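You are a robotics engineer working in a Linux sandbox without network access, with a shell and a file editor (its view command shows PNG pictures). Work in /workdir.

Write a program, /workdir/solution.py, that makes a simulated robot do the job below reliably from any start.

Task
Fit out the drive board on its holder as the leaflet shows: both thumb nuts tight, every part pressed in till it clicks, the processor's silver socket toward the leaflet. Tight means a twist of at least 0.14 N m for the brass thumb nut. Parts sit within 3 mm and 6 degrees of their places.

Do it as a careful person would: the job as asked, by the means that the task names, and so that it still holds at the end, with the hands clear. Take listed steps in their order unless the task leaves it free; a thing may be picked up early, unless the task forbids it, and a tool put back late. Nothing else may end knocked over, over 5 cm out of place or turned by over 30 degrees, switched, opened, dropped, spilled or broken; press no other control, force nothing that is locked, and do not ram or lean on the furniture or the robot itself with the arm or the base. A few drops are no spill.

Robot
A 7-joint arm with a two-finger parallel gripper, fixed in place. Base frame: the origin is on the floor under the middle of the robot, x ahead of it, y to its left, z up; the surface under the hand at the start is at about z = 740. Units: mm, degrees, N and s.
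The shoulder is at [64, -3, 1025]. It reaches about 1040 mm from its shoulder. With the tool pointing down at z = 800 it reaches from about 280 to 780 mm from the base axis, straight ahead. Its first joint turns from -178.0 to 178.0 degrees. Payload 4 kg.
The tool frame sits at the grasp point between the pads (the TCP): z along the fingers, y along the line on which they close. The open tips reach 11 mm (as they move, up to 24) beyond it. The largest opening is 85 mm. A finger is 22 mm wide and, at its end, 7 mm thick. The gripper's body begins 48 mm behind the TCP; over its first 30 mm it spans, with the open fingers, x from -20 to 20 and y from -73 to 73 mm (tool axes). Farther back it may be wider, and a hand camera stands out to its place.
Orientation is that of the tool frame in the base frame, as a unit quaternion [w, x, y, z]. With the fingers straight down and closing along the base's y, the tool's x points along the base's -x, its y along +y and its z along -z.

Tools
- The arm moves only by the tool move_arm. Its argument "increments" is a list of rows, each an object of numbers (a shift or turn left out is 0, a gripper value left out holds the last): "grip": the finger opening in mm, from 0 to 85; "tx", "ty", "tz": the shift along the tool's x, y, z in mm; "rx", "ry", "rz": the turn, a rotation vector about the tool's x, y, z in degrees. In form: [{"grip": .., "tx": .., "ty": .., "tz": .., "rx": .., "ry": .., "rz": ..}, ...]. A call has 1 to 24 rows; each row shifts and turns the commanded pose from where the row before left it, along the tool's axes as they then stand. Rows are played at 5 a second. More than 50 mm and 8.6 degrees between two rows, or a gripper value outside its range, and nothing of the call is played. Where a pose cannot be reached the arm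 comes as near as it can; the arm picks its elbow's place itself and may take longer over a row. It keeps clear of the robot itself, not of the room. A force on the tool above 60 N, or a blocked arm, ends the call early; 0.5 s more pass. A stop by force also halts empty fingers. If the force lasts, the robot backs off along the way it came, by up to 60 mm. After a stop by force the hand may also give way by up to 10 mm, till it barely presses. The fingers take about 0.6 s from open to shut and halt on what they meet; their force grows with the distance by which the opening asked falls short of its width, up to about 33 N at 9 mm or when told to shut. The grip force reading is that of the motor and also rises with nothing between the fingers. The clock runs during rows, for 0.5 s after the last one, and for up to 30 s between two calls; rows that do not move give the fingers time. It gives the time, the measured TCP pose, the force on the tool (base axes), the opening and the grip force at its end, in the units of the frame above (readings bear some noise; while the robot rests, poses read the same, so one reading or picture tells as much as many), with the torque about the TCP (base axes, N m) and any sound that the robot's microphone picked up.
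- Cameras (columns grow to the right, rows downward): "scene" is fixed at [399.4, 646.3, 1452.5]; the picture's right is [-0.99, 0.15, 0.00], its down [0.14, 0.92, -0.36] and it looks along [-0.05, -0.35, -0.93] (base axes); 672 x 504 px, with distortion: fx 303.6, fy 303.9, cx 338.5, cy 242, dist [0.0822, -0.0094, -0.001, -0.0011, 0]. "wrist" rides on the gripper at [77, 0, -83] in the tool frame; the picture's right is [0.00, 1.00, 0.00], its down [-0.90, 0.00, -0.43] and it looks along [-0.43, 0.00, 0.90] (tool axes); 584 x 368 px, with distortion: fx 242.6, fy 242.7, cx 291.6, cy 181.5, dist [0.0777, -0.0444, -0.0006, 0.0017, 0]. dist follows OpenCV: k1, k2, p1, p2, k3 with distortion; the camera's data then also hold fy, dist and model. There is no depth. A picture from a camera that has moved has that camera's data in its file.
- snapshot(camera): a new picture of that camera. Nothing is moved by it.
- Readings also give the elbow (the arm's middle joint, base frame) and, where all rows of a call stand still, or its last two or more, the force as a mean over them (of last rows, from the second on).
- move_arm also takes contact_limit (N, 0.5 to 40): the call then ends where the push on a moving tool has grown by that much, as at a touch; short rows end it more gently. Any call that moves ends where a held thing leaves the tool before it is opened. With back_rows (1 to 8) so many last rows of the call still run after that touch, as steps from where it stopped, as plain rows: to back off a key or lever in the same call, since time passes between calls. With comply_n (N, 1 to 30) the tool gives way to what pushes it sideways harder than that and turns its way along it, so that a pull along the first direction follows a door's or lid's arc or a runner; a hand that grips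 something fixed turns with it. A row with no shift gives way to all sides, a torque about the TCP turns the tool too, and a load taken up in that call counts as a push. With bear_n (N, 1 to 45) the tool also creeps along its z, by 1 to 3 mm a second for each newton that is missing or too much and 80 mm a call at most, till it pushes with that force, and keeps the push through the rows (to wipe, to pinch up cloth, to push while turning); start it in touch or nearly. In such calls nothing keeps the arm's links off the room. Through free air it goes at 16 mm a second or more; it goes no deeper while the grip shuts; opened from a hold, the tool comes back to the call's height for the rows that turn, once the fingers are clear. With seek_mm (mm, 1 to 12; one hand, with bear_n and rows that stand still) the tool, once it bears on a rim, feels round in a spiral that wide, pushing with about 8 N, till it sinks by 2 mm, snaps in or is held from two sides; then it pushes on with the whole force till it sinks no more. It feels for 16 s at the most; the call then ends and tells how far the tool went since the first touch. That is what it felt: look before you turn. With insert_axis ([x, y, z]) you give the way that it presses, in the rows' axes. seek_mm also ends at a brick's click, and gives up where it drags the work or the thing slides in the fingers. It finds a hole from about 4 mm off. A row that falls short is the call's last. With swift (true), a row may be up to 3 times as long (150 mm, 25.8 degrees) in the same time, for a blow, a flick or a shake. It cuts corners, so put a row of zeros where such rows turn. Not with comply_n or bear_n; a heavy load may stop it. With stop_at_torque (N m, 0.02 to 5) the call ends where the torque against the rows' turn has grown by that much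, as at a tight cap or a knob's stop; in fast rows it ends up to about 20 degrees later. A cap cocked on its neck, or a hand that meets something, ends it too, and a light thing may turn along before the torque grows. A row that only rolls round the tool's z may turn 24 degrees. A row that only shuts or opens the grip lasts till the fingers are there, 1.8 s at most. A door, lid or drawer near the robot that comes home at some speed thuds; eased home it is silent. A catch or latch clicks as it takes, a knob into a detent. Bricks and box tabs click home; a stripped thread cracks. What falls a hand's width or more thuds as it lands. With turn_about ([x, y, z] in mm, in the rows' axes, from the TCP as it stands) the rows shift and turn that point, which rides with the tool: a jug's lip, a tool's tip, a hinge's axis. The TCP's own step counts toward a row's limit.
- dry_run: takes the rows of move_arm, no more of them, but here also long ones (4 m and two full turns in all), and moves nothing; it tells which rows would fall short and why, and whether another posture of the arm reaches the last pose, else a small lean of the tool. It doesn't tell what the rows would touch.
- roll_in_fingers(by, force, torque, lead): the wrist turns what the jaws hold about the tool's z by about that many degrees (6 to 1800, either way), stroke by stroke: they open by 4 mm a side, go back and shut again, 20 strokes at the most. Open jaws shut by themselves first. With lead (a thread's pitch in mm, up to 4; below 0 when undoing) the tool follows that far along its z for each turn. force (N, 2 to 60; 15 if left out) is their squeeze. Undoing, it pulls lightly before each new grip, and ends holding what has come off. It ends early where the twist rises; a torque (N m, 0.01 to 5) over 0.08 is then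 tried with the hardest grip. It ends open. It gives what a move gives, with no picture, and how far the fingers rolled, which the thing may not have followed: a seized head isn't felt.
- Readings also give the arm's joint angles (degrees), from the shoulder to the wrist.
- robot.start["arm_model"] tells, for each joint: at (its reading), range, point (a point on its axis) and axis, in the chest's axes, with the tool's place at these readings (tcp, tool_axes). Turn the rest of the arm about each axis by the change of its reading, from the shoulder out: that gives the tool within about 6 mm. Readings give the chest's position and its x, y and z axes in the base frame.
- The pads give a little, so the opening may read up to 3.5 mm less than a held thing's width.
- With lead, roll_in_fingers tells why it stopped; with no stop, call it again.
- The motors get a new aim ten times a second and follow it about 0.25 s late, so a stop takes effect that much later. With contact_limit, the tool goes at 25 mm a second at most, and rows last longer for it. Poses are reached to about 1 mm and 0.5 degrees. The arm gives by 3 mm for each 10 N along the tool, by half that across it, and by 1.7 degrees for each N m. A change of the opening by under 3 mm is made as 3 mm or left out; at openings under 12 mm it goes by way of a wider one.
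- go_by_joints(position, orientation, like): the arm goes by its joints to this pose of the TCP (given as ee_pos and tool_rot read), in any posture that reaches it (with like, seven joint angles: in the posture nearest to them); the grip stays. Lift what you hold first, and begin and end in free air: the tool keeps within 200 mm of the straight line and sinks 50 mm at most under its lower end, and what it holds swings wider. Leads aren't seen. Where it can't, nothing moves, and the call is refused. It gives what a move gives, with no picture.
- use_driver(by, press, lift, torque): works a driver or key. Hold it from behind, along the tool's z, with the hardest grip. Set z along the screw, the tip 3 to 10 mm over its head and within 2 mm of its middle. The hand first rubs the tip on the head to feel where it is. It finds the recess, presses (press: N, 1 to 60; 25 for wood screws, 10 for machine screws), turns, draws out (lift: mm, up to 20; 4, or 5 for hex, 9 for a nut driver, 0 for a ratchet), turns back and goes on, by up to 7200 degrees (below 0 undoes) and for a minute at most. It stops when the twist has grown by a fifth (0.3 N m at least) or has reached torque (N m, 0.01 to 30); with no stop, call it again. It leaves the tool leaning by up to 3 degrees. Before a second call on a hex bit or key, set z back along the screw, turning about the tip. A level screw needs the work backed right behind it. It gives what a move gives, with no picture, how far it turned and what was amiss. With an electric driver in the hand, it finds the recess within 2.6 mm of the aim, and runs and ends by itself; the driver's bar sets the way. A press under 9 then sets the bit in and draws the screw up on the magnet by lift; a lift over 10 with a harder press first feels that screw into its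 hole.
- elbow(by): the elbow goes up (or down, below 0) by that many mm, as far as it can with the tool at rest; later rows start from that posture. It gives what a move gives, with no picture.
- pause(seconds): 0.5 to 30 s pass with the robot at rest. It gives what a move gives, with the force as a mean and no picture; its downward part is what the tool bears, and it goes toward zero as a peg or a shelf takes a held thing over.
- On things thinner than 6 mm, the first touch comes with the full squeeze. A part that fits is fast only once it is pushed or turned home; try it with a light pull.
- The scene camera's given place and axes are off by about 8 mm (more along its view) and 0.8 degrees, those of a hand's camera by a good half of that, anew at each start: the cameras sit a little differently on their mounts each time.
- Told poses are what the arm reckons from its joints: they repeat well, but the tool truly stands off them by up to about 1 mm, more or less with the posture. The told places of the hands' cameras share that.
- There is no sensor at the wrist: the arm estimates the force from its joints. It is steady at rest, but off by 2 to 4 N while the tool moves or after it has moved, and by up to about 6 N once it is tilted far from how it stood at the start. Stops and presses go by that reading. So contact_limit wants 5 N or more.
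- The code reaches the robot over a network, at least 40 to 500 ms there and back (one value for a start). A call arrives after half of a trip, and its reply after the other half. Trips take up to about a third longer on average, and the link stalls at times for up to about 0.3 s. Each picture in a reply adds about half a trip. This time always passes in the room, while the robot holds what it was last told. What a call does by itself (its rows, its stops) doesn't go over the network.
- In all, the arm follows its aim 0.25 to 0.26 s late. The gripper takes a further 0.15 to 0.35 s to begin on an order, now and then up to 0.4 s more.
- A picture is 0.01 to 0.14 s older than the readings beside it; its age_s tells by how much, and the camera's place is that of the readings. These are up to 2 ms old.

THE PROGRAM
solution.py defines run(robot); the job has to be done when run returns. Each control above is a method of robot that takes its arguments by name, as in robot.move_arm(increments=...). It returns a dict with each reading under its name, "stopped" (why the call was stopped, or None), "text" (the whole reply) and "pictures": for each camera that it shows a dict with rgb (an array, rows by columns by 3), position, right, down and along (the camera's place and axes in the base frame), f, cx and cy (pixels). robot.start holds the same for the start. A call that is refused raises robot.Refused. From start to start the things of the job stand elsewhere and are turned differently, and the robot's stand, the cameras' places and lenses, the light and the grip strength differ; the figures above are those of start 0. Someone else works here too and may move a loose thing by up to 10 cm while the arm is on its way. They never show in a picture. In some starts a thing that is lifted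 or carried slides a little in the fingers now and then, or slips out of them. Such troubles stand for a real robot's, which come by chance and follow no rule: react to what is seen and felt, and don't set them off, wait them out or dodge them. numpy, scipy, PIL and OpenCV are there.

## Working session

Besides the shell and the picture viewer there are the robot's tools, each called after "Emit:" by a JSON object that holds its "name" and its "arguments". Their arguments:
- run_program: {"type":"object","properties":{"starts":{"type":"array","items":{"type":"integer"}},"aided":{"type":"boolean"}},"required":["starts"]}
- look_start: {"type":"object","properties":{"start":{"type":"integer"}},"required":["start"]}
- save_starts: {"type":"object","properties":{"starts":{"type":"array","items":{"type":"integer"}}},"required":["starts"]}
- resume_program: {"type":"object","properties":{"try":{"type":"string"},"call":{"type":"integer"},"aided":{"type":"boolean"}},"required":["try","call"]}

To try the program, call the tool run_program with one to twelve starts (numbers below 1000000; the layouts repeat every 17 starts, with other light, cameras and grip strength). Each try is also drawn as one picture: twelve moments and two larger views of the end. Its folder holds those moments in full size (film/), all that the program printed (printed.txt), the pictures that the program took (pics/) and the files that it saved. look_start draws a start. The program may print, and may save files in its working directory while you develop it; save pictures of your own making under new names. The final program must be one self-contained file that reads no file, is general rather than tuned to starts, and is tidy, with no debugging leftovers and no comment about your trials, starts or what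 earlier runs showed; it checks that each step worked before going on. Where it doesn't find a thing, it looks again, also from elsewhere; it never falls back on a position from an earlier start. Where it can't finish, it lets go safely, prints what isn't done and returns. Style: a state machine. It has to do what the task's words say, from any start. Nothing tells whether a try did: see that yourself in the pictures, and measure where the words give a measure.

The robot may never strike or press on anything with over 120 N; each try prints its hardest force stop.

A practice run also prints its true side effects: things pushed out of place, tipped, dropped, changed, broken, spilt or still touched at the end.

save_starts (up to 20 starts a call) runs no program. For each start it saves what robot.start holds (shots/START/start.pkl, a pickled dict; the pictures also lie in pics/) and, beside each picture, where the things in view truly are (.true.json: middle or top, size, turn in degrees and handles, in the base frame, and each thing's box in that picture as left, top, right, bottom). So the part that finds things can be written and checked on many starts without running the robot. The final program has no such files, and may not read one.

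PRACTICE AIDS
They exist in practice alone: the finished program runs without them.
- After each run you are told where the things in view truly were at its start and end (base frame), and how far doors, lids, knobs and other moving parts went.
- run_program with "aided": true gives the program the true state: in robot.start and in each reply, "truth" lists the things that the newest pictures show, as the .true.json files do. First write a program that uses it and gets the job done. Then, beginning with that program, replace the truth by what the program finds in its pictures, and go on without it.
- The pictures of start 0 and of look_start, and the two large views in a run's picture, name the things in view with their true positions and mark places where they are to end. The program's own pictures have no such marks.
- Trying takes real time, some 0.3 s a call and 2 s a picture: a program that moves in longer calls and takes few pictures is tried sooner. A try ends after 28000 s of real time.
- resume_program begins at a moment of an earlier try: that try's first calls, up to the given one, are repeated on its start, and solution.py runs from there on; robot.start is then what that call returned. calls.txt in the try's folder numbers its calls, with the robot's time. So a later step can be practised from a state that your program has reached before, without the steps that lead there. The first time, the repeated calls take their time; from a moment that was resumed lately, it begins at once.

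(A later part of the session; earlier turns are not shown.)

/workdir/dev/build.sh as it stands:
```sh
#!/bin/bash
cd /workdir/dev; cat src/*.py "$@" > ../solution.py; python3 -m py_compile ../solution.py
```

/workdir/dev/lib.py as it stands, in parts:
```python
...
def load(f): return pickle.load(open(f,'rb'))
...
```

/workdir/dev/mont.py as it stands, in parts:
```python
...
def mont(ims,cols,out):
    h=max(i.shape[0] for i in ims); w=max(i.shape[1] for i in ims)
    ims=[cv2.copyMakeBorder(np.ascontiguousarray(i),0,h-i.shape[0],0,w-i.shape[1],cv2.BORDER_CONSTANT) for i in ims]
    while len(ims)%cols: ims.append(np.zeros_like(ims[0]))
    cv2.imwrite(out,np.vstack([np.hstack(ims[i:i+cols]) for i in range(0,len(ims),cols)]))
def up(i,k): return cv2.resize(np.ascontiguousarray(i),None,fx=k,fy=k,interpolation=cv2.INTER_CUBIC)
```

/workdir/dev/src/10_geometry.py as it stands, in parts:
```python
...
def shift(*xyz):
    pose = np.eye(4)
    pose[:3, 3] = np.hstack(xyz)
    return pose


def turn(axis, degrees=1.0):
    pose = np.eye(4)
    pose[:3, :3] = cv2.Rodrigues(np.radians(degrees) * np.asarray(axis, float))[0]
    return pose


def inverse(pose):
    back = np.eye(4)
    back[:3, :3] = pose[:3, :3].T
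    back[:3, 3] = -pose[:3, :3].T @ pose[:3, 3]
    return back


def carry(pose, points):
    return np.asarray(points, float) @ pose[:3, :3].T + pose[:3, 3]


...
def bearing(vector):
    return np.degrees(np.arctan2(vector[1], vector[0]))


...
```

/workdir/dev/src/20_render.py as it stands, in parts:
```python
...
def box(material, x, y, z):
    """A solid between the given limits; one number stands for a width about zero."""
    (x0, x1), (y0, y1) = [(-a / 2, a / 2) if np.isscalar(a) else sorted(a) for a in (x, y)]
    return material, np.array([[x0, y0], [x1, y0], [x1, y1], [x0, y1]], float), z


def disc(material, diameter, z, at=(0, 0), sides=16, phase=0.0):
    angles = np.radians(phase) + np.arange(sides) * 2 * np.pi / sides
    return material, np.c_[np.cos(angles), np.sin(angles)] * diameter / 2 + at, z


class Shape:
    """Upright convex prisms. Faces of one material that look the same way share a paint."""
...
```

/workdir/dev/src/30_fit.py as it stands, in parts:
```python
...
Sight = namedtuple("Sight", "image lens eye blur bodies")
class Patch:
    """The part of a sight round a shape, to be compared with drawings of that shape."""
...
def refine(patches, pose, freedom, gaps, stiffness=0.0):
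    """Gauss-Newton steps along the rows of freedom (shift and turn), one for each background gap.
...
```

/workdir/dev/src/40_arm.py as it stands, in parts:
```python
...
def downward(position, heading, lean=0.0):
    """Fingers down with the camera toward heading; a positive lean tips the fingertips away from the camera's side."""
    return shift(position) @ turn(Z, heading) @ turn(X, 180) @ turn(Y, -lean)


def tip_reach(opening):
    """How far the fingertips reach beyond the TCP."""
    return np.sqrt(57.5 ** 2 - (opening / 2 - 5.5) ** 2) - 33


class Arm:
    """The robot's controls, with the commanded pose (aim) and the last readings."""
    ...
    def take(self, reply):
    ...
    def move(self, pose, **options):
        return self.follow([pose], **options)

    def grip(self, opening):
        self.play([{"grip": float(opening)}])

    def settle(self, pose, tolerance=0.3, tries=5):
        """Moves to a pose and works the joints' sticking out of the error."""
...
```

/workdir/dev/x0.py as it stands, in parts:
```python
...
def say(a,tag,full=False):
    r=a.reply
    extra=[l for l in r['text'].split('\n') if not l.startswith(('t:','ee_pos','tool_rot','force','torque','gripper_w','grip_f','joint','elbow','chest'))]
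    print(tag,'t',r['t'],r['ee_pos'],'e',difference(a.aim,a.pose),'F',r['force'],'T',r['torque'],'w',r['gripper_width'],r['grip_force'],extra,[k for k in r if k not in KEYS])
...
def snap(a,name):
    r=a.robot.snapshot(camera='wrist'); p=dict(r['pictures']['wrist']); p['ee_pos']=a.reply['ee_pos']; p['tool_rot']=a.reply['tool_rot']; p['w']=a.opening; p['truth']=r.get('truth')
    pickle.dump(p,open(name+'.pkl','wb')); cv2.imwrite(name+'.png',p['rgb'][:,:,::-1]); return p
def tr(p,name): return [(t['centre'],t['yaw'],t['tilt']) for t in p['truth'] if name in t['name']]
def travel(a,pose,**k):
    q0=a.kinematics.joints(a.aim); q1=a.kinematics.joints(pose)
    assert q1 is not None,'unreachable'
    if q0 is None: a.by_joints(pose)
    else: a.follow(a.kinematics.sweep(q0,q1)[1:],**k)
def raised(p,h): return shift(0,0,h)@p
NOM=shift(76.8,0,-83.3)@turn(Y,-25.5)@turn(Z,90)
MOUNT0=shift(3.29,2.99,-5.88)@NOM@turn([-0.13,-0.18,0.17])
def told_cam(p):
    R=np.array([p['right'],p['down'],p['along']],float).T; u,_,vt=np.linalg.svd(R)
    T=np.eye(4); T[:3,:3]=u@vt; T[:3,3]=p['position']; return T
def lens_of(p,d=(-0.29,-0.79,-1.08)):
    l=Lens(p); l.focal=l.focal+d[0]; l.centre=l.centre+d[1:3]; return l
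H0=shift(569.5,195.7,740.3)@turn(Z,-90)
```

```bash
cd /workdir/dev; cat lib.py mont.py x0.py x1.py; cat ../runs/007_start0/calls.txt; cat ../runs/007_start0/printed.txt
```

```text
import glob,pickle,os,sys,time,json
for _f in sorted(glob.glob('/workdir/dev/src/*.py')): exec(compile(open(_f).read(),_f,'exec'))
from mont import mont,up
np.set_printoptions(suppress=True,precision=2,linewidth=170)
def told_cam(p):
    R=np.array([p['right'],p['down'],p['along']],float).T; u,_,vt=np.linalg.svd(R)
    T=np.eye(4); T[:3,:3]=u@vt; T[:3,3]=p['position']; return T
def told_tool(p):
    q=p['tool_rot']; T=np.eye(4); T[:3,:3]=Rotation.from_quat([*q[1:],q[0]]).as_matrix(); T[:3,3]=p['ee_pos']; return T
NOM=shift(76.8,0,-83.3)@turn(Y,-25.5)@turn(Z,90)
def norm_img(rgb):
    im=rgb.astype(np.float32); s=im[:200:3,::3].reshape(-1,3)
    l=s.mean(1); sat=(s.max(1)-s.min(1))/(l+1)
    ok=(l>0.6*np.percentile(l,95))&(sat<0.3)
    return im/np.median(s[ok],0)
def show(patch,k=5):
    h,w=patch.image.shape[:2]
    model=patch.image-patch.residual.reshape(h,w,3)
    im=np.hstack([patch.image,model,0.7+patch.residual.reshape(h,w,3)*1.5])
    return up(np.clip(im*170,0,255).astype(np.uint8)[:,:,::-1],k)
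MOUNT0=shift(3.29,2.99,-5.88)@NOM@turn([-0.13,-0.18,0.17])
def lens_of(p,d=(-0.29,-0.79,-1.08)):
    l=Lens(p); l.focal=l.focal+d[0]; l.centre=l.centre+d[1:3]; return l
def cam0(p): return told_cam(p)@inverse(NOM)@MOUNT0
def load(f): return pickle.load(open(f,'rb'))
def ortho(im,lens,pose,xr,yr,z,k):
    xs=np.arange(xr[0],xr[1],1/k); ys=np.arange(yr[1],yr[0],-1/k); gx,gy=np.meshgrid(xs,ys)
    u=lens.project(carry(pose,np.dstack([gx,gy,gx*0+z]))).astype(np.float32)
    o=cv2.remap(im,u,None,cv2.INTER_CUBIC); o[u[...,1]>215]=0; return o
def fit_shape(make,q,views,pose0,free=None,iters=12,step=0.25,margin=9,per_view=0.25,out=None,posefn=None,npose=0,gap0=3):
    """make(q)->Shape; views: sights; pose = posefn(q) or pose0. Each view may shift by per_view mm (sigma)."""
    q=np.array(q,float); free=list(range(len(q))) if free is None else free
    PF=posefn or (lambda q:pose0)
    off=np.zeros((len(views),2)); q0=q.copy()
    def pv(k,q,o): return shift(views[k].eye[:2,:3].T@o)@PF(q)
    for it in range(iters):
        sh=make(q); n=len(free); N=n+2*len(views); A=np.zeros((N,N)); b=np.zeros(N); cost=0; pts=[]
        var=[]
        for i in free:
            d=np.zeros(len(q)); d[i]=step; var.append([(make(q+s*d),q+s*d) for s in (1,-1)])
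        for k,v in enumerate(views):
            pt=Patch(v,sh,pv(k,q,off[k]),margin)
            if not pt.usable: continue
            cost+=pt.compare(pv(k,q,off[k]),gap0 if it<iters/2 else 1.5); pts.append(pt)
            def dr(s,pose): return pt.window.painted([(s,v.eye@pose)]+pt.others,pt.order,pt.colours,pt.background).reshape(-1,3)
            S=[(dr(a[0],pv(k,a[1],off[k]))-dr(c[0],pv(k,c[1],off[k])))/(2*step) for a,c in var]
            S+=[(dr(sh,pv(k,q,off[k]+e))-dr(sh,pv(k,q,off[k]-e)))/0.5 for e in np.eye(2)*0.25]
            S=np.stack(S,-1); W=(S/(1+pt.errors[:,None,None])).reshape(-1,n+2)/MISFIT**2
            idx=list(range(n))+[n+2*k,n+2*k+1]
            A[np.ix_(idx,idx)]+=W.T@S.reshape(-1,n+2); b[idx]+=W.T@pt.residual.ravel()
        A[n:,n:]+=np.eye(N-n)/per_view**2; b[n:]-=off.ravel()/per_view**2
        A[:n,:n]+=np.eye(n)*2; b[:n]-=0.3*(q-q0)[free]
        d=np.linalg.solve(A,b)*1.3; d=np.clip(d,-0.8,0.8); q[free]+=d[:n]; off+=d[n:].reshape(-1,2)
    print('cost',round(cost),'q',q.round(2),'off',np.abs(off).mean().round(2))
    return q,pts
import cv2,numpy as np,sys
def mont(ims,cols,out):
    h=max(i.shape[0] for i in ims); w=max(i.shape[1] for i in ims)
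    ims=[cv2.copyMakeBorder(np.ascontiguousarray(i),0,h-i.shape[0],0,w-i.shape[1],cv2.BORDER_CONSTANT) for i in ims]
    while len(ims)%cols: ims.append(np.zeros_like(ims[0]))
    cv2.imwrite(out,np.vstack([np.hstack(ims[i:i+cols]) for i in range(0,len(ims),cols)]))
def up(i,k): return cv2.resize(np.ascontiguousarray(i),None,fx=k,fy=k,interpolation=cv2.INTER_CUBIC)
import pickle
np.set_printoptions(suppress=True,precision=2,linewidth=170)
def say(a,tag,full=False):
    r=a.reply
    extra=[l for l in r['text'].split('\n') if not l.startswith(('t:','ee_pos','tool_rot','force','torque','gripper_w','grip_f','joint','elbow','chest'))]
    print(tag,'t',r['t'],r['ee_pos'],'e',difference(a.aim,a.pose),'F',r['force'],'T',r['torque'],'w',r['gripper_width'],r['grip_force'],extra,[k for k in r if k not in KEYS])
KEYS={'stopped','text','t','ee_pos','tool_rot','force','torque','gripper_width','grip_force','joint angles','elbow','chest position','chest axes','pictures','truth'}
def snap(a,name):
    r=a.robot.snapshot(camera='wrist'); p=dict(r['pictures']['wrist']); p['ee_pos']=a.reply['ee_pos']; p['tool_rot']=a.reply['tool_rot']; p['w']=a.opening; p['truth']=r.get('truth')
    pickle.dump(p,open(name+'.pkl','wb')); cv2.imwrite(name+'.png',p['rgb'][:,:,::-1]); return p
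def tr(p,name): return [(t['centre'],t['yaw'],t['tilt']) for t in p['truth'] if name in t['name']]
def travel(a,pose,**k):
    q0=a.kinematics.joints(a.aim); q1=a.kinematics.joints(pose)
    assert q1 is not None,'unreachable'
    if q0 is None: a.by_joints(pose)
    else: a.follow(a.kinematics.sweep(q0,q1)[1:],**k)
def raised(p,h): return shift(0,0,h)@p
NOM=shift(76.8,0,-83.3)@turn(Y,-25.5)@turn(Z,90)
MOUNT0=shift(3.29,2.99,-5.88)@NOM@turn([-0.13,-0.18,0.17])
def told_cam(p):
    R=np.array([p['right'],p['down'],p['along']],float).T; u,_,vt=np.linalg.svd(R)
    T=np.eye(4); T[:3,:3]=u@vt; T[:3,3]=p['position']; return T
def lens_of(p,d=(-0.29,-0.79,-1.08)):
    l=Lens(p); l.focal=l.focal+d[0]; l.centre=l.centre+d[1:3]; return l
H0=shift(569.5,195.7,740.3)@turn(Z,-90)
def run(robot):
    a=Arm(robot); K=a.kinematics
    print(K.shoulder,K.upper,K.fore,K.hand,K.joints(a.pose),a.angles)
    B=shift(565.6,505.6,741.6)@turn(Z,-118.6)
    c=carry(B,[7,0,8+tip_reach(16)])
    G=downward(c,-118.6+90)
    travel(a,raised(G,100),opening=32); say(a,'above'); print(K.joints(a.pose),a.angles); snap(a,'b0')
    a.settle(G); say(a,'at'); a.grip(0); say(a,'grip'); snap(a,'b1')
    hold=inverse(G)@B
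    a.move(raised(G,70),step=20); say(a,'lift'); p=snap(a,'b2')
    T=H0@shift(0,0,18.5)@inverse(hold)
    travel(a,raised(T,50)); say(a,'over'); p=snap(a,'b3')
    lens=lens_of(p); im=p['rgb'].astype(np.float32)/160
    a.settle(raised(T,16),tolerance=0.2); say(a,'hover'); p=snap(a,'b4'); print(tr(p,'drive board'))
    a.move(raised(T,-1),contact_limit=6); say(a,'down'); p=snap(a,'b5'); print(tr(p,'drive board'))
    a.play([{}]*3,bear_n=8,seek_mm=3); say(a,'seek'); p=snap(a,'b6'); print(tr(p,'drive board'))
    a.aim=a.pose; a.grip(32); a.move(raised(a.pose,80)); p=snap(a,'b7'); print(tr(p,'drive board'))
1 5.5 s move_arm
2 9.4 s move_arm
3 9.8 s snapshot
4 11.4 s move_arm
5 12.8 s move_arm
6 13.1 s snapshot
7 14.9 s move_arm
8 15.2 s snapshot
9 18.6 s move_arm
10 18.9 s snapshot
11 20.0 s move_arm
12 21.1 s move_arm
13 22.2 s move_arm
14 23.2 s move_arm
15 24.2 s move_arm
16 25.2 s move_arm
17 25.5 s snapshot
18 27.1 s move_arm
19 27.5 s snapshot
20 45.0 s move_arm
21 45.3 s snapshot
22 47.3 s move_arm
23 48.5 s move_arm
24 48.8 s snapshot
[  60.    -0.1 1024.9] 420.78985253924554 314.4764856074298 309.5000161550884 [ 54.77  17.2    0.    91.32  -0.    71.48 125.23] [ 54.6  17.2  -0.1  91.3   0.1  71.5 125.3]
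above t 9.4 [562.1, 500.2, 874.3] e [-0.49 -0.58 -0.25  0.08 -0.14  0.11] F [2.2, 1.5, -0.9] T [-0.22, 0.32, 0.09] w 31.6 0.2 [] ["joints allow a turn about the tool's z of"]
[ 44.83  69.58   0.    18.22  -0.16  92.16 -73.55] [ 49.6  69.9  34.   19.4 -31.8  93.8 -67.6]
at t 11.4 [562.2, 499.4, 773.9] e [-0.02  0.07  0.15  0.    0.   -0.11] F [1.2, 1.1, 0.3] T [-0.11, 0.12, 0.02] w 31.6 0.0 [] ["joints allow a turn about the tool's z of"]
grip t 12.8 [562.2, 499.3, 774.2] e [ 0.03  0.16 -0.15  0.   -0.    0.  ] F [2.0, -0.1, -0.9] T [0.06, 0.25, 0.01] w 15.5 32.8 ['mean force: [1.69, 0.2, 0.52]'] ['mean force', "joints allow a turn about the tool's z of"]
lift t 14.9 [562.9, 499.3, 844.3] e [ 0.65 -0.18 -0.25  0.   -0.    0.  ] F [0.4, 3.0, -1.9] T [-0.35, -0.09, -0.02] w 15.5 32.5 [] ["joints allow a turn about the tool's z of"]
over t 18.6 [569.8, 188.4, 841.5] e [ 0.3   0.3  -0.25  0.23  0.11  0.  ] F [1.8, 1.1, -1.8] T [-0.28, 0.25, -0.01] w 15.5 32.3 [] ["joints allow a turn about the tool's z of"]
hover t 25.2 [569.2, 188.9, 807.9] e [ 0.19  0.36 -0.43  0.19  0.    0.16] F [2.1, -0.9, -0.7] T [0.1, 0.24, -0.11] w 15.5 33.2 [] ["joints allow a turn about the tool's z of"]
[([570.0, 196.0, 780.0], -90.0, 2)]
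down t 27.1 [569.8, 188.3, 800.3] e [0. 0. 0. 0. 0. 0.] F [2.7, 0.0, -0.5] T [-0.14, 0.3, -0.03] w 15.5 32.9 ["stopped in row 1: the force on the tool changed by as much as was asked; the commanded pose now lies on the row's line, as far along as the tool got"] ["joints allow a turn about the tool's z of", 'stopped in row 1']
[([571.0, 196.0, 773.0], -90.0, 1)]
seek t 45.0 [569.1, 187.6, 798.4] e [-0.7   0.7   1.9   0.11 -0.34  1.03] F [-6.3, 5.9, 7.4] T [-0.17, -0.01, 0.46] w 16.1 33.3 ['mean force: [1.53, -0.45, 5.84]', 'the tool went since the first touch: [-0.4, -0.8, -1.0]'] ['mean force', "joints allow a turn about the tool's z of", 'the tool went since the first touch']
[([570.0, 195.0, 772.0], -90.0, 0)]
[([570.0, 195.0, 772.0], -90.0, 0)]
```

```bash
cd /workdir/dev; python3 -c "
from mont import *
ims=[cv2.imread(f'../runs/007_start0/b{i}.png') for i in (1,2,3,4,5,6)]
mont(ims,2,'m0.png')"
```

```text
(no output)
```

View /workdir/dev/m0.png

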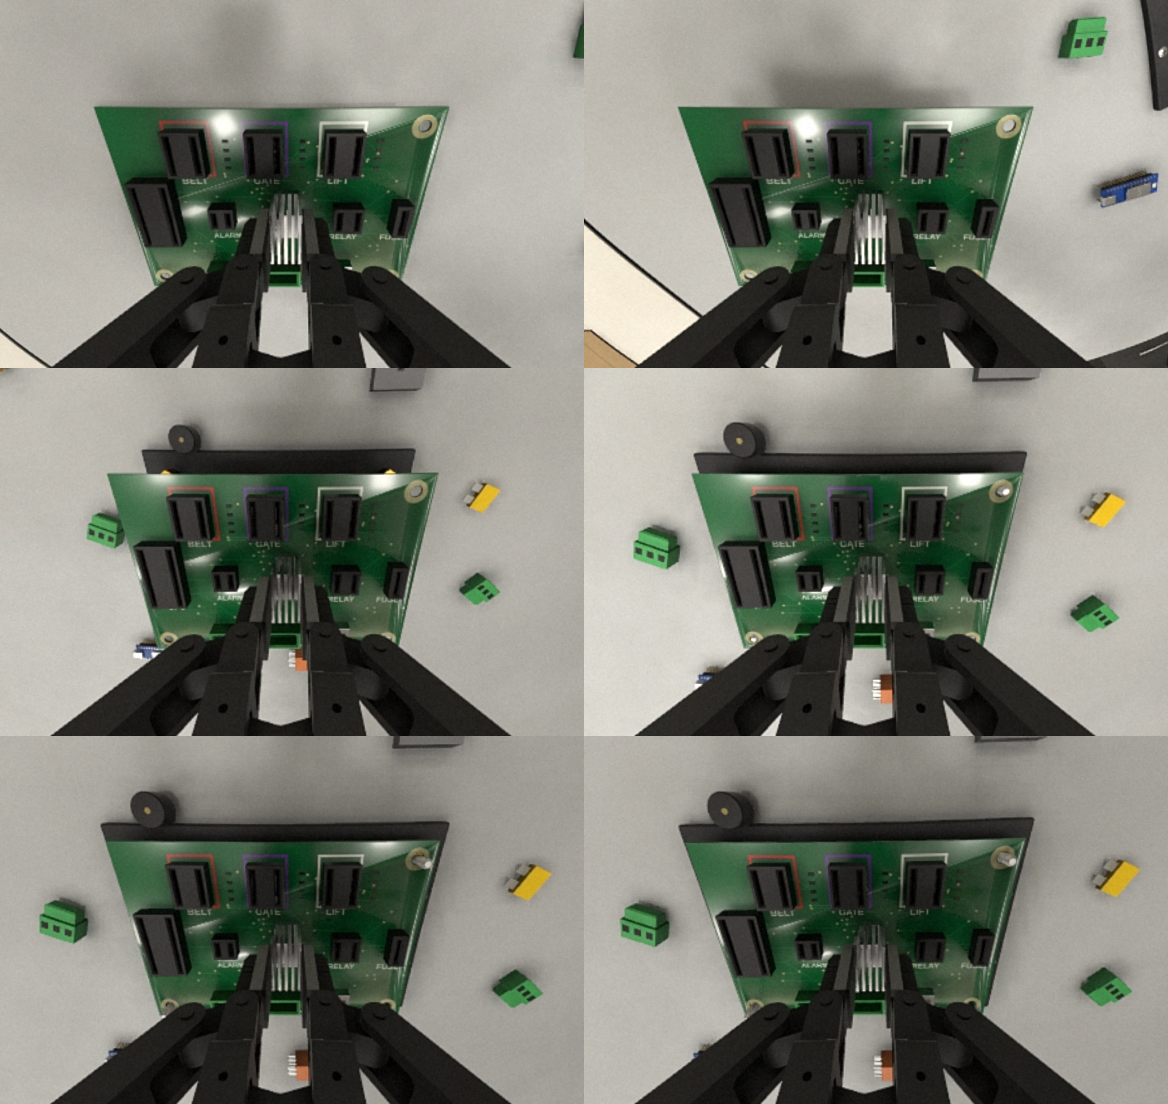

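```bash
cd /workdir/dev; python3 -c "
import json
t=json.load(open('../shots/0/pics/000_scene.true.json')) if False else None
import glob
for f in glob.glob('../shots/0/**/*.true.json',recursive=True):
    print(f); d=json.load(open(f))
    for x in (d if isinstance(d,list) else d.get('things',d)): print({k:v for k,v in x.items() if k!='box'})
" | cut -c1-220; cat q7.py; cat q6.py
```

```text
../shots/0/pics/000_wrist.true.json
{'name': 'green drive board', 'centre': [566.0, 505.0, 754.0], 'size': [170.0, 120.0, 28.0], 'yaw': -119.0, 'tilt': 0, 'foot_top_z': [740.0, 768.0]}
{'name': 'brass thumb nut', 'centre': [700.0, 376.0, 747.0], 'size': [21.0, 21.0, 14.0], 'yaw': 135.0, 'tilt': 0, 'foot_top_z': [740.0, 754.0]}
{'name': 'brass thumb nut', 'centre': [422.0, 102.0, 747.0], 'size': [21.0, 21.0, 14.0], 'yaw': -146.0, 'tilt': 0, 'foot_top_z': [740.0, 754.0]}
{'name': 'blue processor module', 'centre': [446.0, 322.0, 747.0], 'size': [18.0, 44.0, 14.0], 'yaw': -7.0, 'tilt': 0, 'foot_top_z': [740.0, 755.0]}
{'name': 'red motor driver', 'centre': [600.0, -82.0, 747.0], 'size': [16.0, 21.0, 22.0], 'yaw': 89.0, 'tilt': 103, 'foot_top_z': [737.0, 758.0]}
{'name': 'purple motor driver', 'centre': [343.0, 4.0, 747.0], 'size': [16.0, 21.0, 22.0], 'yaw': 10.0, 'tilt': 103, 'foot_top_z': [737.0, 758.0]}
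{'name': 'white motor driver', 'centre': [767.0, -50.0, 747.0], 'size': [16.0, 21.0, 22.0], 'yaw': 148.0, 'tilt': 103, 'foot_top_z': [737.0, 758.0]}
{'name': 'orange relay', 'centre': [435.0, 178.0, 748.0], 'size': [16.0, 19.0, 22.0], 'yaw': 92.0, 'tilt': 90, 'foot_top_z': [740.0, 756.0]}
{'name': 'round buzzer', 'centre': [645.0, 256.0, 749.0], 'size': [17.0, 17.0, 18.0], 'yaw': 141.0, 'tilt': 0, 'foot_top_z': [740.0, 758.0]}
{'name': 'yellow fuse', 'centre': [604.0, 44.0, 742.0], 'size': [5.0, 19.0, 19.0], 'yaw': 67.0, 'tilt': 90, 'foot_top_z': [740.0, 745.0]}
{'name': 'green terminal block', 'centre': [579.0, 333.0, 746.0], 'size': [21.0, 12.0, 22.0], 'yaw': -114.0, 'tilt': 90, 'foot_top_z': [740.0, 752.0]}
{'name': 'green terminal block', 'centre': [521.0, 21.0, 746.0], 'size': [21.0, 12.0, 22.0], 'yaw': 51.0, 'tilt': 90, 'foot_top_z': [740.0, 752.0]}
{'name': 'grey speed knob', 'centre': [639.0, -82.0, 748.0], 'size': [19.0, 19.0, 16.0], 'yaw': 28.0, 'tilt': 0, 'foot_top_z': [740.0, 756.0]}
../shots/0/pics/000_scene.true.json
{'name': 'green drive board', 'centre': [566.0, 505.0, 754.0], 'size': [170.0, 120.0, 28.0], 'yaw': -119.0, 'tilt': 0, 'foot_top_z': [740.0, 768.0]}
{'name': 'brass thumb nut', 'centre': [700.0, 376.0, 747.0], 'size': [21.0, 21.0, 14.0], 'yaw': 135.0, 'tilt': 0, 'foot_top_z': [740.0, 754.0]}
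{'name': 'brass thumb nut', 'centre': [422.0, 102.0, 747.0], 'size': [21.0, 21.0, 14.0], 'yaw': -146.0, 'tilt': 0, 'foot_top_z': [740.0, 754.0]}
{'name': 'blue processor module', 'centre': [446.0, 322.0, 747.0], 'size': [18.0, 44.0, 14.0], 'yaw': -7.0, 'tilt': 0, 'foot_top_z': [740.0, 755.0]}
{'name': 'red motor driver', 'centre': [600.0, -82.0, 747.0], 'size': [16.0, 21.0, 22.0], 'yaw': 89.0, 'tilt': 103, 'foot_top_z': [737.0, 758.0]}
{'name': 'purple motor driver', 'centre': [343.0, 4.0, 747.0], 'size': [16.0, 21.0, 22.0], 'yaw': 10.0, 'tilt': 103, 'foot_top_z': [737.0, 758.0]}
{'name': 'white motor driver', 'centre': [767.0, -50.0, 747.0], 'size': [16.0, 21.0, 22.0], 'yaw': 148.0, 'tilt': 103, 'foot_top_z': [737.0, 758.0]}
{'name': 'orange relay', 'centre': [435.0, 178.0, 748.0], 'size': [16.0, 19.0, 22.0], 'yaw': 92.0, 'tilt': 90, 'foot_top_z': [740.0, 756.0]}
{'name': 'round buzzer', 'centre': [645.0, 256.0, 749.0], 'size': [17.0, 17.0, 18.0], 'yaw': 141.0, 'tilt': 0, 'foot_top_z': [740.0, 758.0]}
{'name': 'yellow fuse', 'centre': [604.0, 44.0, 742.0], 'size': [5.0, 19.0, 19.0], 'yaw': 67.0, 'tilt': 90, 'foot_top_z': [740.0, 745.0]}
{'name': 'green terminal block', 'centre': [579.0, 333.0, 746.0], 'size': [21.0, 12.0, 22.0], 'yaw': -114.0, 'tilt': 90, 'foot_top_z': [740.0, 752.0]}
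{'name': 'green terminal block', 'centre': [521.0, 21.0, 746.0], 'size': [21.0, 12.0, 22.0], 'yaw': 51.0, 'tilt': 90, 'foot_top_z': [740.0, 752.0]}
{'name': 'grey speed knob', 'centre': [639.0, -82.0, 748.0], 'size': [19.0, 19.0, 16.0], 'yaw': 28.0, 'tilt': 0, 'foot_top_z': [740.0, 756.0]}
from lib import *
def sights(fs):
    out=[]
    for f in fs:
        p=load(f); out.append(Sight(norm_img(p['rgb']),lens_of(p),inverse(cam0(p)),0.65,()))
    return out
R='../runs/005_start0/'
G=lambda n:sights(sorted(glob.glob(R+n+'_*.pkl')))
ims=[]
def do(name,make,q,views,c,yaw,tilt=np.eye(4),fix=(),n=2):
    q=[c[0],c[1],c[2],yaw/5]+list(q)
    pf=lambda q:shift(q[:3])@turn(Z,q[3]*5)@tilt
    mk=lambda q:make(q[4:])
    print(name,end=' ')
    q,pts=fit_shape(mk,q,views,None,free=[0,1,2]+([3] if 3 not in fix else []),posefn=pf,iters=8,per_view=0.5,gap0=4)
    q,pts=fit_shape(mk,q,views,None,free=[i for i in range(len(q)) if i not in fix],posefn=pf,iters=16,per_view=0.5)
    ims.extend(show(p,2.6) for p in (pts[0],pts[-1])[:n]); return q
# origin: centre of the main body
do('nut',lambda q:Shape([disc('brass',q[0],(-q[1],0),sides=20),disc('brass',q[2],(-14,-q[1]),sides=12),disc('black',q[3],(0,0.02),sides=12)]),[20.5,9,11,5.5],G('nut'),(422,102,754),0,fix=(3,))
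do('buzz',lambda q:Shape([disc('black',q[0],(-q[1],0),sides=20),disc('gold',q[2],(0,0.02),sides=8)]),[17,12,3],G('buzz')[1:],(645,256,758),0,fix=(3,))
do('knob',lambda q:Shape([disc('grey',q[0],(-q[1],0),sides=20),disc('black',q[2],(0,0.3),sides=20)]),[18,16,14.5],G('knob'),(639,-82,756),0,fix=(3,))
do('relay',lambda q:Shape([box('orange',q[0],q[1],(-q[2]/2,q[2]/2))]+[box('steel',(s*q[3]-.3,s*q[3]+.3),(i*2.54-.45,i*2.54+.45),(-q[2]/2-q[4],-q[2]/2)) for s in (-1,1) for i in range(-2,3)]),[16,19,16,5,6],G('relay'),(434,176.3,747),272,turn(Y,90))
do('fuse',lambda q:Shape([box('yellow',q[0],q[1],(-q[2]/2,q[2]/2))]+[box('steel',0.7,(s*q[3],s*q[4]),(-q[2]/2-q[5],-q[2]/2)) for s in (-1,1)]),[5,19,12,1.8,7.3,6.5],G('fuse'),(601.4,42.7,741.5),247,turn(Y,90))
def term(q):
    return Shape([box('green',q[0],q[1],(-q[2]/2,q[2]/2)),box('green',q[3],q[4],(-q[2]/2-q[5],-q[2]/2))]+[box('black',(i*q[6]-q[7]/2,i*q[6]+q[7]/2),(-q[1]/2-.05,-q[1]/2),(q[8]-q[9]/2,q[8]+q[9]/2)) for i in (-1,0,1)]+[disc('steel',q[10],(q[2]/2,q[2]/2+.4),(i*q[6],0),8) for i in (-1,0,1)])
do('term',term,[20.5,12,14,18,8,8,7,3.7,-1,4.6,4.2],G('term'),(523.5,19.3,745.3),231,turn(X,-90))
def cpu(q):
    w,l,t,cw,c0,c1,ch,uw,u0,u1,uh,by,hl,pl=q
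    return Shape([box('blue',w,l,(-t,0)),box('steel',cw,(c0,c1),(0,ch)),box('steel',uw,(u0,u1),(0,uh)),box('steel',3.5,(by-1.6,by+1.6),(0,1))]+[box('black',(s*7.62-1.25,s*7.62+1.25),hl,(-t-2.5,-t)) for s in (-1,1)]+[box('pin',(s*7.62-.3,s*7.62+.3),hl-1.9,(-t-2.5-pl,-t-2.5)) for s in (-1,1)])
do('cpu',cpu,[18,43,1.6,12,-13,4,2.5,8,14,22.5,4,-17.5,38,6],G('cpu'),(446,322,750),-7)
def drv(q):
    w,l,t,hw,hl,hb,hh,ft,pl=q
    return Shape([box('red',w,l,(-t,0)),box('red',hw,hl,(0,hb))]+[box('red',hw,(i*(hl-ft)/4-ft/2,i*(hl-ft)/4+ft/2),(hb,hh)) for i in range(-2,3)]+[box('black',(s*6.35-1.25,s*6.35+1.25),20.3,(-t-2.5,-t)) for s in (-1,1)]+[box('pin',(s*6.35-.35,s*6.35+.35),(i*2.54-.5,i*2.54+.5),(-t-2.5-pl,-t-2.5)) for s in (-1,1) for i in np.arange(-3.5,4)])
do('drv',drv,[15.5,20.5,1.6,10,14,2,12,1.4,6],G('knob'),(600,-83,747.7),89,turn(Y,103))
mont(ims[6:12],3,'a.png')

V=[]
for f in ('relay_0','relay_1','fuse_1','nut_0','nut_1','cpu_1','drv_2'):
    p=load(R+f+'.pkl'); V.append(Sight(norm_img(p['rgb']),lens_of(p),inverse(MOUNT0),0.65,()))
im=np.median([v.image for v in V],0).astype(np.float32)
o=up(np.clip(im*330,0,255).astype(np.uint8)[205:330,100:470,::-1],4.5).copy()
for s in (-1,1):
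  for y in (42.6,49):
    for x in (-11,11):
      for z in (11,-26.5):
        u=(V[0].lens.project(carry(V[0].eye,[x,s*y,z]))+.5-[100,205])*4.5; cv2.circle(o,tuple(int(a) for a in u),3,(0,0,255),-1)
cv2.imwrite('b.png',o)
from lib import *
poses=load('boardposes.pkl'); files=[f for f in poses if 'board_5' in f or f.endswith('0_45_-25.pkl') or f.endswith('0_45_25.pkl') or f.endswith('2a.pkl')]
V=[]
ring=lambda x,y:Shape([disc('gold',12,(-0.05,0),(x,y),20)][:1]+[disc('steel',5.4,(0,0.05),(x,y),12)])
for f in files:
    p=load(f); lens=lens_of(p); im=norm_img(p['rgb']); T=poses[f]@shift(0,0,2)
    for it in range(2):
        s=Sight(im,lens,T,0.65,())
        M=[outline_marks(im[...,0]*0.5+im[...,2]*0.5,lens,T,np.array([170,120]),(-1.6,0),2.5,False)]
        for x,y in ((76,51),(76,-51),(-76,-51)): M.append(landmark(s,ring(x,y),np.eye(4),np.array([x,y,0.])))
        M=joined(M); M=chosen(M,M.pixels[:,1]<212)
        r=least_squares(lambda d:np.r_[mark_errors(M,lens,T@nudge(d)),d/[3,3,1,.1,.1,1]],np.zeros(6),loss='cauchy'); T=T@nudge(r.x)
    print(f[-20:],r.x,(cam0(p)@T)[:3,3],np.median(abs(r.fun)).round(2))
    V.append(Sight(im,lens,T,0.65,()))
def vis(c): return [v for v in V if (lambda u:25<u[0]<560 and 20<u[1]<205)(v.lens.project(carry(v.eye,c)))]
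def two(q,m='black'):
    x,y,w,l,h,sx,sw,sl=q
    return Shape([box(m,(x-w/2,x+w/2),(y-l/2,y+l/2),(0,h))]+[box('rubber',(x+s*sx-sw/2,x+s*sx+sw/2),(y-sl/2,y+sl/2),(h,h+0.02)) for s in ((-1,1) if sx0 else (1,))])
ims=[]
MISFIT=0.1
for name,q in (('red',[-44,39,18,24,8,6.35,2.4,21]),('purple',[-4,39,18,24,8,6.35,2.4,21]),('white',[36,39,18,24,8,6.35,2.4,21]),('cpu',[-66,3,21,43,8,7.6,2.4,39]),('buzz',[-30,0,13,13,7,3.8,2.4,9]),('relay',[42,0,15,16,7,5,2.4,12]),('fuse',[72,0,8,20,8,0,2.4,16])):
    sx0=q[5]; print(name,end=' ')
    q,pts=fit_shape(two,q,vis([q[0],q[1],8]),np.eye(4),free=None if sx0 else [0,1,2,3,4,6,7],per_view=0.15); ims+= [show(p,3) for p in pts[:3]]
def frame(q):
    x,y,w,l,h,t=q
    return Shape([box('green',(x-w/2,x+w/2),(y+s*l/2,y+s*(l/2-t)),(0,h)) for s in (-1,1)]+[box('green',(x+s*w/2,x+s*(w/2-t)),(y-l/2+t,y+l/2-t),(0,h)) for s in (-1,1)])
for q in ([-32,-44,23,14,8,2],[4,-44,23,14,8,2]):
    q,pts=fit_shape(frame,q,vis([q[0],q[1],8]),np.eye(4),per_view=0.15); ims+= [show(p,3) for p in pts[:3]]
def pot(q):
    x,y,w,h,a,b,H=q
    return Shape([box('steel',(x-w/2,x+w/2),(y-w/2,y+w/2),(0,h)),box('white',(x-a/2,x+a/2),(y-b/2,y+b/2),(h,H))])
q,pts=fit_shape(pot,[42,-44,12,6,6,4.5,14],vis([42,-44,8]),np.eye(4),per_view=0.15); ims+= [show(p,3) for p in pts[:3]]
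def sink(q):
    x,y,p,t,l,H=q
    return Shape([box('white',(x+i*p-t/2,x+i*p+t/2),(y-l/2,y+l/2),(H-0.1,H)) for i in range(-2,3)])
q,pts=fit_shape(sink,[7,1,3.2,1.4,28,26],vis([7,0,20]),np.eye(4),per_view=0.15); ims+= [show(p,3) for p in pts[:3]]
mont(ims,3,'a.png')
```

```bash
cd /workdir/dev; cat > src/50_parts.py <<'EOF'
# ---------------------------------------------------------------------------
# The kit. A part's frame has its origin where it sits on its socket and the board's axes when seated.
# ---------------------------------------------------------------------------

def pin_rows(material, x, count, length):
    return [box(material, (side * x - 0.35, side * x + 0.35), (y - 0.45, y + 0.45), (-length, 0))
            for side in (-1, 1) for y in (np.arange(count) - (count - 1) / 2) * 2.54]


def headers(x, length):
    return [box("black", (side * x - 1.25, side * x + 1.25), length, (0, 2.5)) for side in (-1, 1)]


def driver_shape(colour):
    fins = [box(colour, 10, (y - 0.7, y + 0.7), (6.2, 15.9)) for y in np.arange(-2, 3) * 3.15]
    return Shape([box(colour, 15.2, 20.3, (2.5, 3.9)), box(colour, 10, 14, (3.9, 6.2))]
                 + fins + headers(6.35, 20.3) + pin_rows("pin", 6.35, 8, 6.4))


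NUT = Shape([disc("brass", 21, (5.4, 14), sides=20), disc("brass", 12, (0, 5.4), sides=12),
             disc("black", 5.8, (14, 14.02), sides=12)])
BUZZER = Shape([disc("black", 17, (0, 12), sides=20), disc("gold", 3, (12, 12.02), sides=8)])
KNOB = Shape([disc("grey", 18.7, (0, 15.7), sides=20), disc("black", 14.6, (15.7, 16), sides=20)])
RELAY = Shape([box("orange", 15.3, 18.8, (0, 15.3))] + pin_rows("steel", 5.1, 5, 6.6))
FUSE = Shape([box("yellow", 4.7, 18.8, (0, 12.2))] + [box("steel", 0.7, (side * 2, side * 7.4), (-6.9, 0)) for side in (-1, 1)])
TERMINAL = Shape([box("green", 20.7, 11.9, (0, 13.7)), box("green", 17.7, 7.5, (-7.9, 0))]
                 + [box("black", (x - 1.8, x + 1.8), (-6.0, -5.95), (3.5, 8.2)) for x in (-7, 0, 7)]
                 + [disc("steel", 4, (13.7, 14.1), (x, 0), 8) for x in (-7, 0, 7)])
PROCESSOR = Shape([box("blue", 17.8, 42.7, (2.5, 4)), box("steel", 11, (-13.3, 5), (4, 7.2)),
                   box("steel", 7.7, (13.9, 22.8), (4, 7.4)), box("steel", 3.5, (-19.3, -16.1), (4, 5))]
                  + headers(7.62, 38) + [box("pin", (side * 7.3, side * 7.9), 36, (-6.6, 0)) for side in (-1, 1)])

EOF
cat >> x0.py <<'EOF'
def norm_img(rgb):
    im=rgb.astype(np.float32); s=im[:200:3,::3].reshape(-1,3)
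    l=s.mean(1); sat=(s.max(1)-s.min(1))/(l+1)
    ok=(l>0.6*np.percentile(l,95))&(sat<0.3)
    return im/np.median(s[ok],0)
def sight(p,frame=np.eye(4)): return Sight(norm_img(p['rgb']),lens_of(p),inverse(told_cam(p)@inverse(NOM)@MOUNT0)@frame,0.65,())
FLAT=np.eye(6)[[0,1,5]]
def fitpart(p,shape,pose,freedom=FLAT):
    s=sight(p)
    for k in range(2):
        pose,_=refine([Patch(s,shape,pose,12)],pose,freedom,(4,3,3,2,2,1.5,1.5))
    return pose
def desc(T): return np.r_[T[:3,3],bearing(T[:2,0])].round(2)
B0=H0@shift(0,0,18.5)
EOF
cat > x2.py <<'EOF'
def run(robot):
    a=Arm(robot) if 'arm_model' in robot.start else None
    print(robot.start.keys())
EOF
./build.sh x0.py x2.py
```

```text
(no output)
```

Emit:
{"name": "resume_program", "arguments": {"try": "007_start0", "call": 23, "aided": true}}

```text
start 0: the program ran to its end; ended at 49 s after 0 calls; force stops 0; side effects: none; picture: runs/008_start0/film.png
truly, at the start (base frame, mm): green drive board middle [566.0, 505.0, 754.0], turned -119.0 degrees; brass thumb nut middle [700.0, 376.0, 747.0], turned 135.0 degrees; brass thumb nut middle [422.0, 102.0, 747.0], turned -146.0 degrees; blue processor module middle [446.0, 322.0, 747.0], turned -7.0 degrees; red motor driver middle [600.0, -82.0, 747.0], turned 89.0 degrees; purple motor driver middle [343.0, 4.0, 747.0], turned 10.0 degrees; white motor driver middle [767.0, -50.0, 747.0], turned 148.0 degrees; orange relay middle [435.0, 178.0, 748.0], turned 92.0 degrees; round buzzer middle [645.0, 256.0, 749.0], turned 141.0 degrees; yellow fuse middle [604.0, 44.0, 742.0], turned 67.0 degrees; green terminal block middle [579.0, 333.0, 746.0], turned -114.0 degrees; green terminal block middle [521.0, 21.0, 746.0],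 turned 51.0 degrees; grey speed knob middle [639.0, -82.0, 748.0], turned 28.0 degrees
truly, at the end (base frame, mm): green drive board middle [570.0, 195.0, 772.0], turned -90.0 degrees; brass thumb nut middle [700.0, 376.0, 747.0], turned 135.0 degrees; brass thumb nut middle [422.0, 102.0, 747.0], turned -146.0 degrees; blue processor module middle [446.0, 322.0, 747.0], turned -7.0 degrees; red motor driver middle [600.0, -82.0, 747.0], turned 89.0 degrees; purple motor driver middle [343.0, 4.0, 747.0], turned 10.0 degrees; orange relay middle [435.0, 178.0, 748.0], turned 92.0 degrees; round buzzer middle [645.0, 256.0, 749.0], turned 141.0 degrees; yellow fuse middle [604.0, 44.0, 742.0], turned 67.0 degrees; green terminal block middle [579.0, 333.0, 746.0], turned -114.0 degrees; green terminal block middle [521.0, 21.0, 746.0], turned 51.0 degrees; grey speed knob middle [639.0, -82.0, 748.0], turned 28.0 degrees; grey fuse stand middle [690.0, 120.0, 744.0], turned -90.0 degrees; board leaflet middle [871.0, 194.0, 873.0], turned -87.0 degrees; small gripper middle [515.0, -155.0, 801.0], turned -90.0 degrees; wooden gripper stand middle [515.0, -155.0, 786.0], turned -90.0 degrees
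dict_keys(['stopped', 'text', 't', 'ee_pos', 'tool_rot', 'force', 'torque', 'gripper_width', 'grip_force', 'joint angles', 'elbow', "joints allow a turn about the tool's z of", 'chest position', 'chest axes', 'truth', 'pictures', 'arm_model'])
```

```bash
cd /workdir/dev; cat > x2.py <<'EOF'
def run(robot):
    a=Arm(robot); K=a.kinematics
    P=shift(422,102,740)
    G=downward(carry(P,[0,0,4+tip_reach(21)]),0)
    travel(a,raised(G,45),opening=38); p=snap(a,'n0')
    P=fitpart(p,NUT,P,FLAT[:2]); print(desc(P))
    G=downward(carry(P,[0,0,4+tip_reach(21)]),0)
    a.settle(G); say(a,'at'); a.grip(0); say(a,'grip')
    hold=inverse(a.pose)@P
    a.move(raised(G,70),step=20); say(a,'lift'); p=snap(a,'n1')
    T=B0@shift(-76,-51,0)@turn(Z,90)@inverse(hold)
    travel(a,raised(T,40)); say(a,'over'); p=snap(a,'n2')
    a.settle(raised(T,16),tolerance=0.2); say(a,'hover'); p=snap(a,'n3'); print(tr(p,'nut'))
    a.move(raised(T,0),contact_limit=5); say(a,'down'); print(a.pose[2,3]-T[2,3]); p=snap(a,'n4'); print(tr(p,'nut'))
    for i in range(3):
        r=a.take(robot.roll_in_fingers(by=720,force=15,torque=0.2,lead=0.8)); say(a,'roll'); print(a.pose[2,3]-T[2,3]);p=snap(a,'n%d'%(5+i)); print(tr(p,'nut'))
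EOF
./build.sh x0.py x2.py
```

```text
(no output)
```

Emit:
{"name": "resume_program", "arguments": {"try": "007_start0", "call": 23, "aided": true}}

```text
start 0: the program ran to its end; ended at 244 s after 23 calls; force stops 0; side effects: none; picture: runs/009_start0/film.png
truly, at the start (base frame, mm): green drive board middle [566.0, 505.0, 754.0], turned -119.0 degrees; brass thumb nut middle [700.0, 376.0, 747.0], turned 135.0 degrees; brass thumb nut middle [422.0, 102.0, 747.0], turned -146.0 degrees; blue processor module middle [446.0, 322.0, 747.0], turned -7.0 degrees; red motor driver middle [600.0, -82.0, 747.0], turned 89.0 degrees; purple motor driver middle [343.0, 4.0, 747.0], turned 10.0 degrees; white motor driver middle [767.0, -50.0, 747.0], turned 148.0 degrees; orange relay middle [435.0, 178.0, 748.0], turned 92.0 degrees; round buzzer middle [645.0, 256.0, 749.0], turned 141.0 degrees; yellow fuse middle [604.0, 44.0, 742.0], turned 67.0 degrees; green terminal block middle [579.0, 333.0, 746.0], turned -114.0 degrees; green terminal block middle [521.0, 21.0, 746.0], turned 51.0 degrees; grey speed knob middle [639.0, -82.0, 748.0], turned 28.0 degrees
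truly, at the end (base frame, mm): green drive board middle [570.0, 195.0, 772.0], turned -90.0 degrees; brass thumb nut middle [700.0, 376.0, 747.0], turned 135.0 degrees; brass thumb nut middle [519.0, 271.0, 767.0], turned -134.0 degrees; blue processor module middle [446.0, 322.0, 747.0], turned -7.0 degrees; purple motor driver middle [343.0, 4.0, 747.0], turned 10.0 degrees; white motor driver middle [767.0, -50.0, 747.0], turned 148.0 degrees; orange relay middle [435.0, 178.0, 748.0], turned 92.0 degrees; round buzzer middle [645.0, 256.0, 749.0], turned 141.0 degrees; yellow fuse middle [604.0, 44.0, 742.0], turned 67.0 degrees; green terminal block middle [579.0, 333.0, 746.0], turned -114.0 degrees; green terminal block middle [521.0, 21.0, 746.0], turned 51.0 degrees; grey fuse stand middle [690.0, 120.0, 744.0], turned -90.0 degrees; board leaflet middle [871.0, 194.0, 873.0], turned -87.0 degrees; small gripper middle [515.0, -155.0, 801.0], turned -90.0 degrees; wooden gripper stand middle [515.0, -155.0, 786.0], turned -90.0 degrees
[422.46 103.33 740.     0.  ]
at t 57.8 [421.8, 103.1, 768.0] e [-0.24 -0.1   0.01  0.24  0.26 -0.32] F [2.3, 2.0, -1.6] T [-0.28, 0.35, 0.05] w 38.1 0.1 [] ["joints allow a turn about the tool's z of"]
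grip t 59.4 [421.8, 103.2, 768.1] e [-0.24 -0.2  -0.09  0.24  0.26 -0.32] F [2.3, 1.9, -1.6] T [-0.27, 0.32, 0.04] w 21.7 32.7 ['mean force: [2.18, 2.02, -1.67]'] ['mean force', "joints allow a turn about the tool's z of"]
lift t 61.0 [422.7, 103.5, 838.6] e [ 0.24 -0.17 -0.32  0.23 -0.   -0.  ] F [1.6, -1.4, 0.1] T [0.11, 0.19, 0.0] w 21.7 32.9 [] ["joints allow a turn about the tool's z of"]
over t 63.7 [517.2, 272.4, 826.3] e [-0.65 -0.83  0.6  -0.11  0.   -0.  ] F [2.2, -1.7, -2.5] T [0.19, 0.24, 0.08] w 21.1 32.9 [] ["joints allow a turn about the tool's z of"]
hover t 65.2 [517.9, 271.4, 802.7] e [0.06 0.17 0.2  0.   0.11 0.  ] F [1.7, 1.2, 0.0] T [-0.29, 0.12, 0.0] w 21.1 33.2 [] ["joints allow a turn about the tool's z of"]
[([700.0, 376.0, 747.0], 135.0, 0), ([518.0, 272.0, 782.0], -140.0, 1)]
down t 67.2 [518.5, 270.8, 791.6] e [0. 0. 0. 0. 0. 0.] F [1.5, 1.6, -1.0] T [-0.43, 0.29, 0.1] w 21.1 32.7 ["stopped in row 1: the force on the tool changed by as much as was asked; the commanded pose now lies on the row's line, as far along as the tool got"] ["joints allow a turn about the tool's z of", 'stopped in row 1']
4.7000000000000455
[([700.0, 376.0, 747.0], 135.0, 0), ([519.0, 271.0, 771.0], -139.0, 0)]
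roll t 125.4 [518.3, 270.6, 791.8] e [-0.2   0.2  -0.2   0.8   0.    0.35] F [2.7, -0.4, -0.3] T [-0.01, 0.25, 0.02] w 31.9 0.0 ['mean force: [2.64, -0.34, -0.22]', 'fingers rolled: 720.0', 'strokes: 6'] ['mean force', 'fingers rolled', 'strokes']
4.899999999999977
[([700.0, 376.0, 747.0], 135.0, 0), ([519.0, 271.0, 770.0], -137.0, 0)]
roll t 184.5 [519.0, 270.4, 792.8] e [ 0.51  0.4  -1.2   1.49  0.11  0.12] F [2.1, 0.5, -0.9] T [-0.15, 0.27, 0.0] w 31.9 0.1 ['mean force: [2.09, 0.43, -1.0]', 'fingers rolled: 720.0', 'strokes: 6'] ['mean force', 'fingers rolled', 'strokes']
5.899999999999977
[([700.0, 376.0, 747.0], 135.0, 0), ([519.0, 271.0, 768.0], -135.0, 0)]
roll t 243.8 [518.5, 270.0, 794.3] e [ 0.02  0.8  -2.7   2.29  0.11  0.35] F [3.3, 0.8, 0.1] T [-0.15, 0.45, -0.06] w 31.6 0.0 ['mean force: [3.25, 0.65, 0.19]', 'fingers rolled: 720.0', 'strokes: 6'] ['mean force', 'fingers rolled', 'strokes']
7.399999999999977
[([700.0, 376.0, 747.0], 135.0, 0), ([519.0, 271.0, 767.0], -134.0, 0)]
```

```bash
cd /workdir; cat runs/009*/printed.txt; cd dev; python3 -c "
from mont import *
import glob
ims=[cv2.imread(glob.glob(f'../runs/009*/n{i}.png')[0])[60:300,140:440] for i in (0,1,3,4,5,7)]
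mont([up(i,1.3) for i in ims],3,'m0.png')"
```

```text
[422.46 103.33 740.     0.  ]
at t 57.8 [421.8, 103.1, 768.0] e [-0.24 -0.1   0.01  0.24  0.26 -0.32] F [2.3, 2.0, -1.6] T [-0.28, 0.35, 0.05] w 38.1 0.1 [] ["joints allow a turn about the tool's z of"]
grip t 59.4 [421.8, 103.2, 768.1] e [-0.24 -0.2  -0.09  0.24  0.26 -0.32] F [2.3, 1.9, -1.6] T [-0.27, 0.32, 0.04] w 21.7 32.7 ['mean force: [2.18, 2.02, -1.67]'] ['mean force', "joints allow a turn about the tool's z of"]
lift t 61.0 [422.7, 103.5, 838.6] e [ 0.24 -0.17 -0.32  0.23 -0.   -0.  ] F [1.6, -1.4, 0.1] T [0.11, 0.19, 0.0] w 21.7 32.9 [] ["joints allow a turn about the tool's z of"]
over t 63.7 [517.2, 272.4, 826.3] e [-0.65 -0.83  0.6  -0.11  0.   -0.  ] F [2.2, -1.7, -2.5] T [0.19, 0.24, 0.08] w 21.1 32.9 [] ["joints allow a turn about the tool's z of"]
hover t 65.2 [517.9, 271.4, 802.7] e [0.06 0.17 0.2  0.   0.11 0.  ] F [1.7, 1.2, 0.0] T [-0.29, 0.12, 0.0] w 21.1 33.2 [] ["joints allow a turn about the tool's z of"]
[([700.0, 376.0, 747.0], 135.0, 0), ([518.0, 272.0, 782.0], -140.0, 1)]
down t 67.2 [518.5, 270.8, 791.6] e [0. 0. 0. 0. 0. 0.] F [1.5, 1.6, -1.0] T [-0.43, 0.29, 0.1] w 21.1 32.7 ["stopped in row 1: the force on the tool changed by as much as was asked; the commanded pose now lies on the row's line, as far along as the tool got"] ["joints allow a turn about the tool's z of", 'stopped in row 1']
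4.7000000000000455
[([700.0, 376.0, 747.0], 135.0, 0), ([519.0, 271.0, 771.0], -139.0, 0)]
roll t 125.4 [518.3, 270.6, 791.8] e [-0.2   0.2  -0.2   0.8   0.    0.35] F [2.7, -0.4, -0.3] T [-0.01, 0.25, 0.02] w 31.9 0.0 ['mean force: [2.64, -0.34, -0.22]', 'fingers rolled: 720.0', 'strokes: 6'] ['mean force', 'fingers rolled', 'strokes']
4.899999999999977
[([700.0, 376.0, 747.0], 135.0, 0), ([519.0, 271.0, 770.0], -137.0, 0)]
roll t 184.5 [519.0, 270.4, 792.8] e [ 0.51  0.4  -1.2   1.49  0.11  0.12] F [2.1, 0.5, -0.9] T [-0.15, 0.27, 0.0] w 31.9 0.1 ['mean force: [2.09, 0.43, -1.0]', 'fingers rolled: 720.0', 'strokes: 6'] ['mean force', 'fingers rolled', 'strokes']
5.899999999999977
[([700.0, 376.0, 747.0], 135.0, 0), ([519.0, 271.0, 768.0], -135.0, 0)]
roll t 243.8 [518.5, 270.0, 794.3] e [ 0.02  0.8  -2.7   2.29  0.11  0.35] F [3.3, 0.8, 0.1] T [-0.15, 0.45, -0.06] w 31.6 0.0 ['mean force: [3.25, 0.65, 0.19]', 'fingers rolled: 720.0', 'strokes: 6'] ['mean force', 'fingers rolled', 'strokes']
7.399999999999977
[([700.0, 376.0, 747.0], 135.0, 0), ([519.0, 271.0, 767.0], -134.0, 0)]
```

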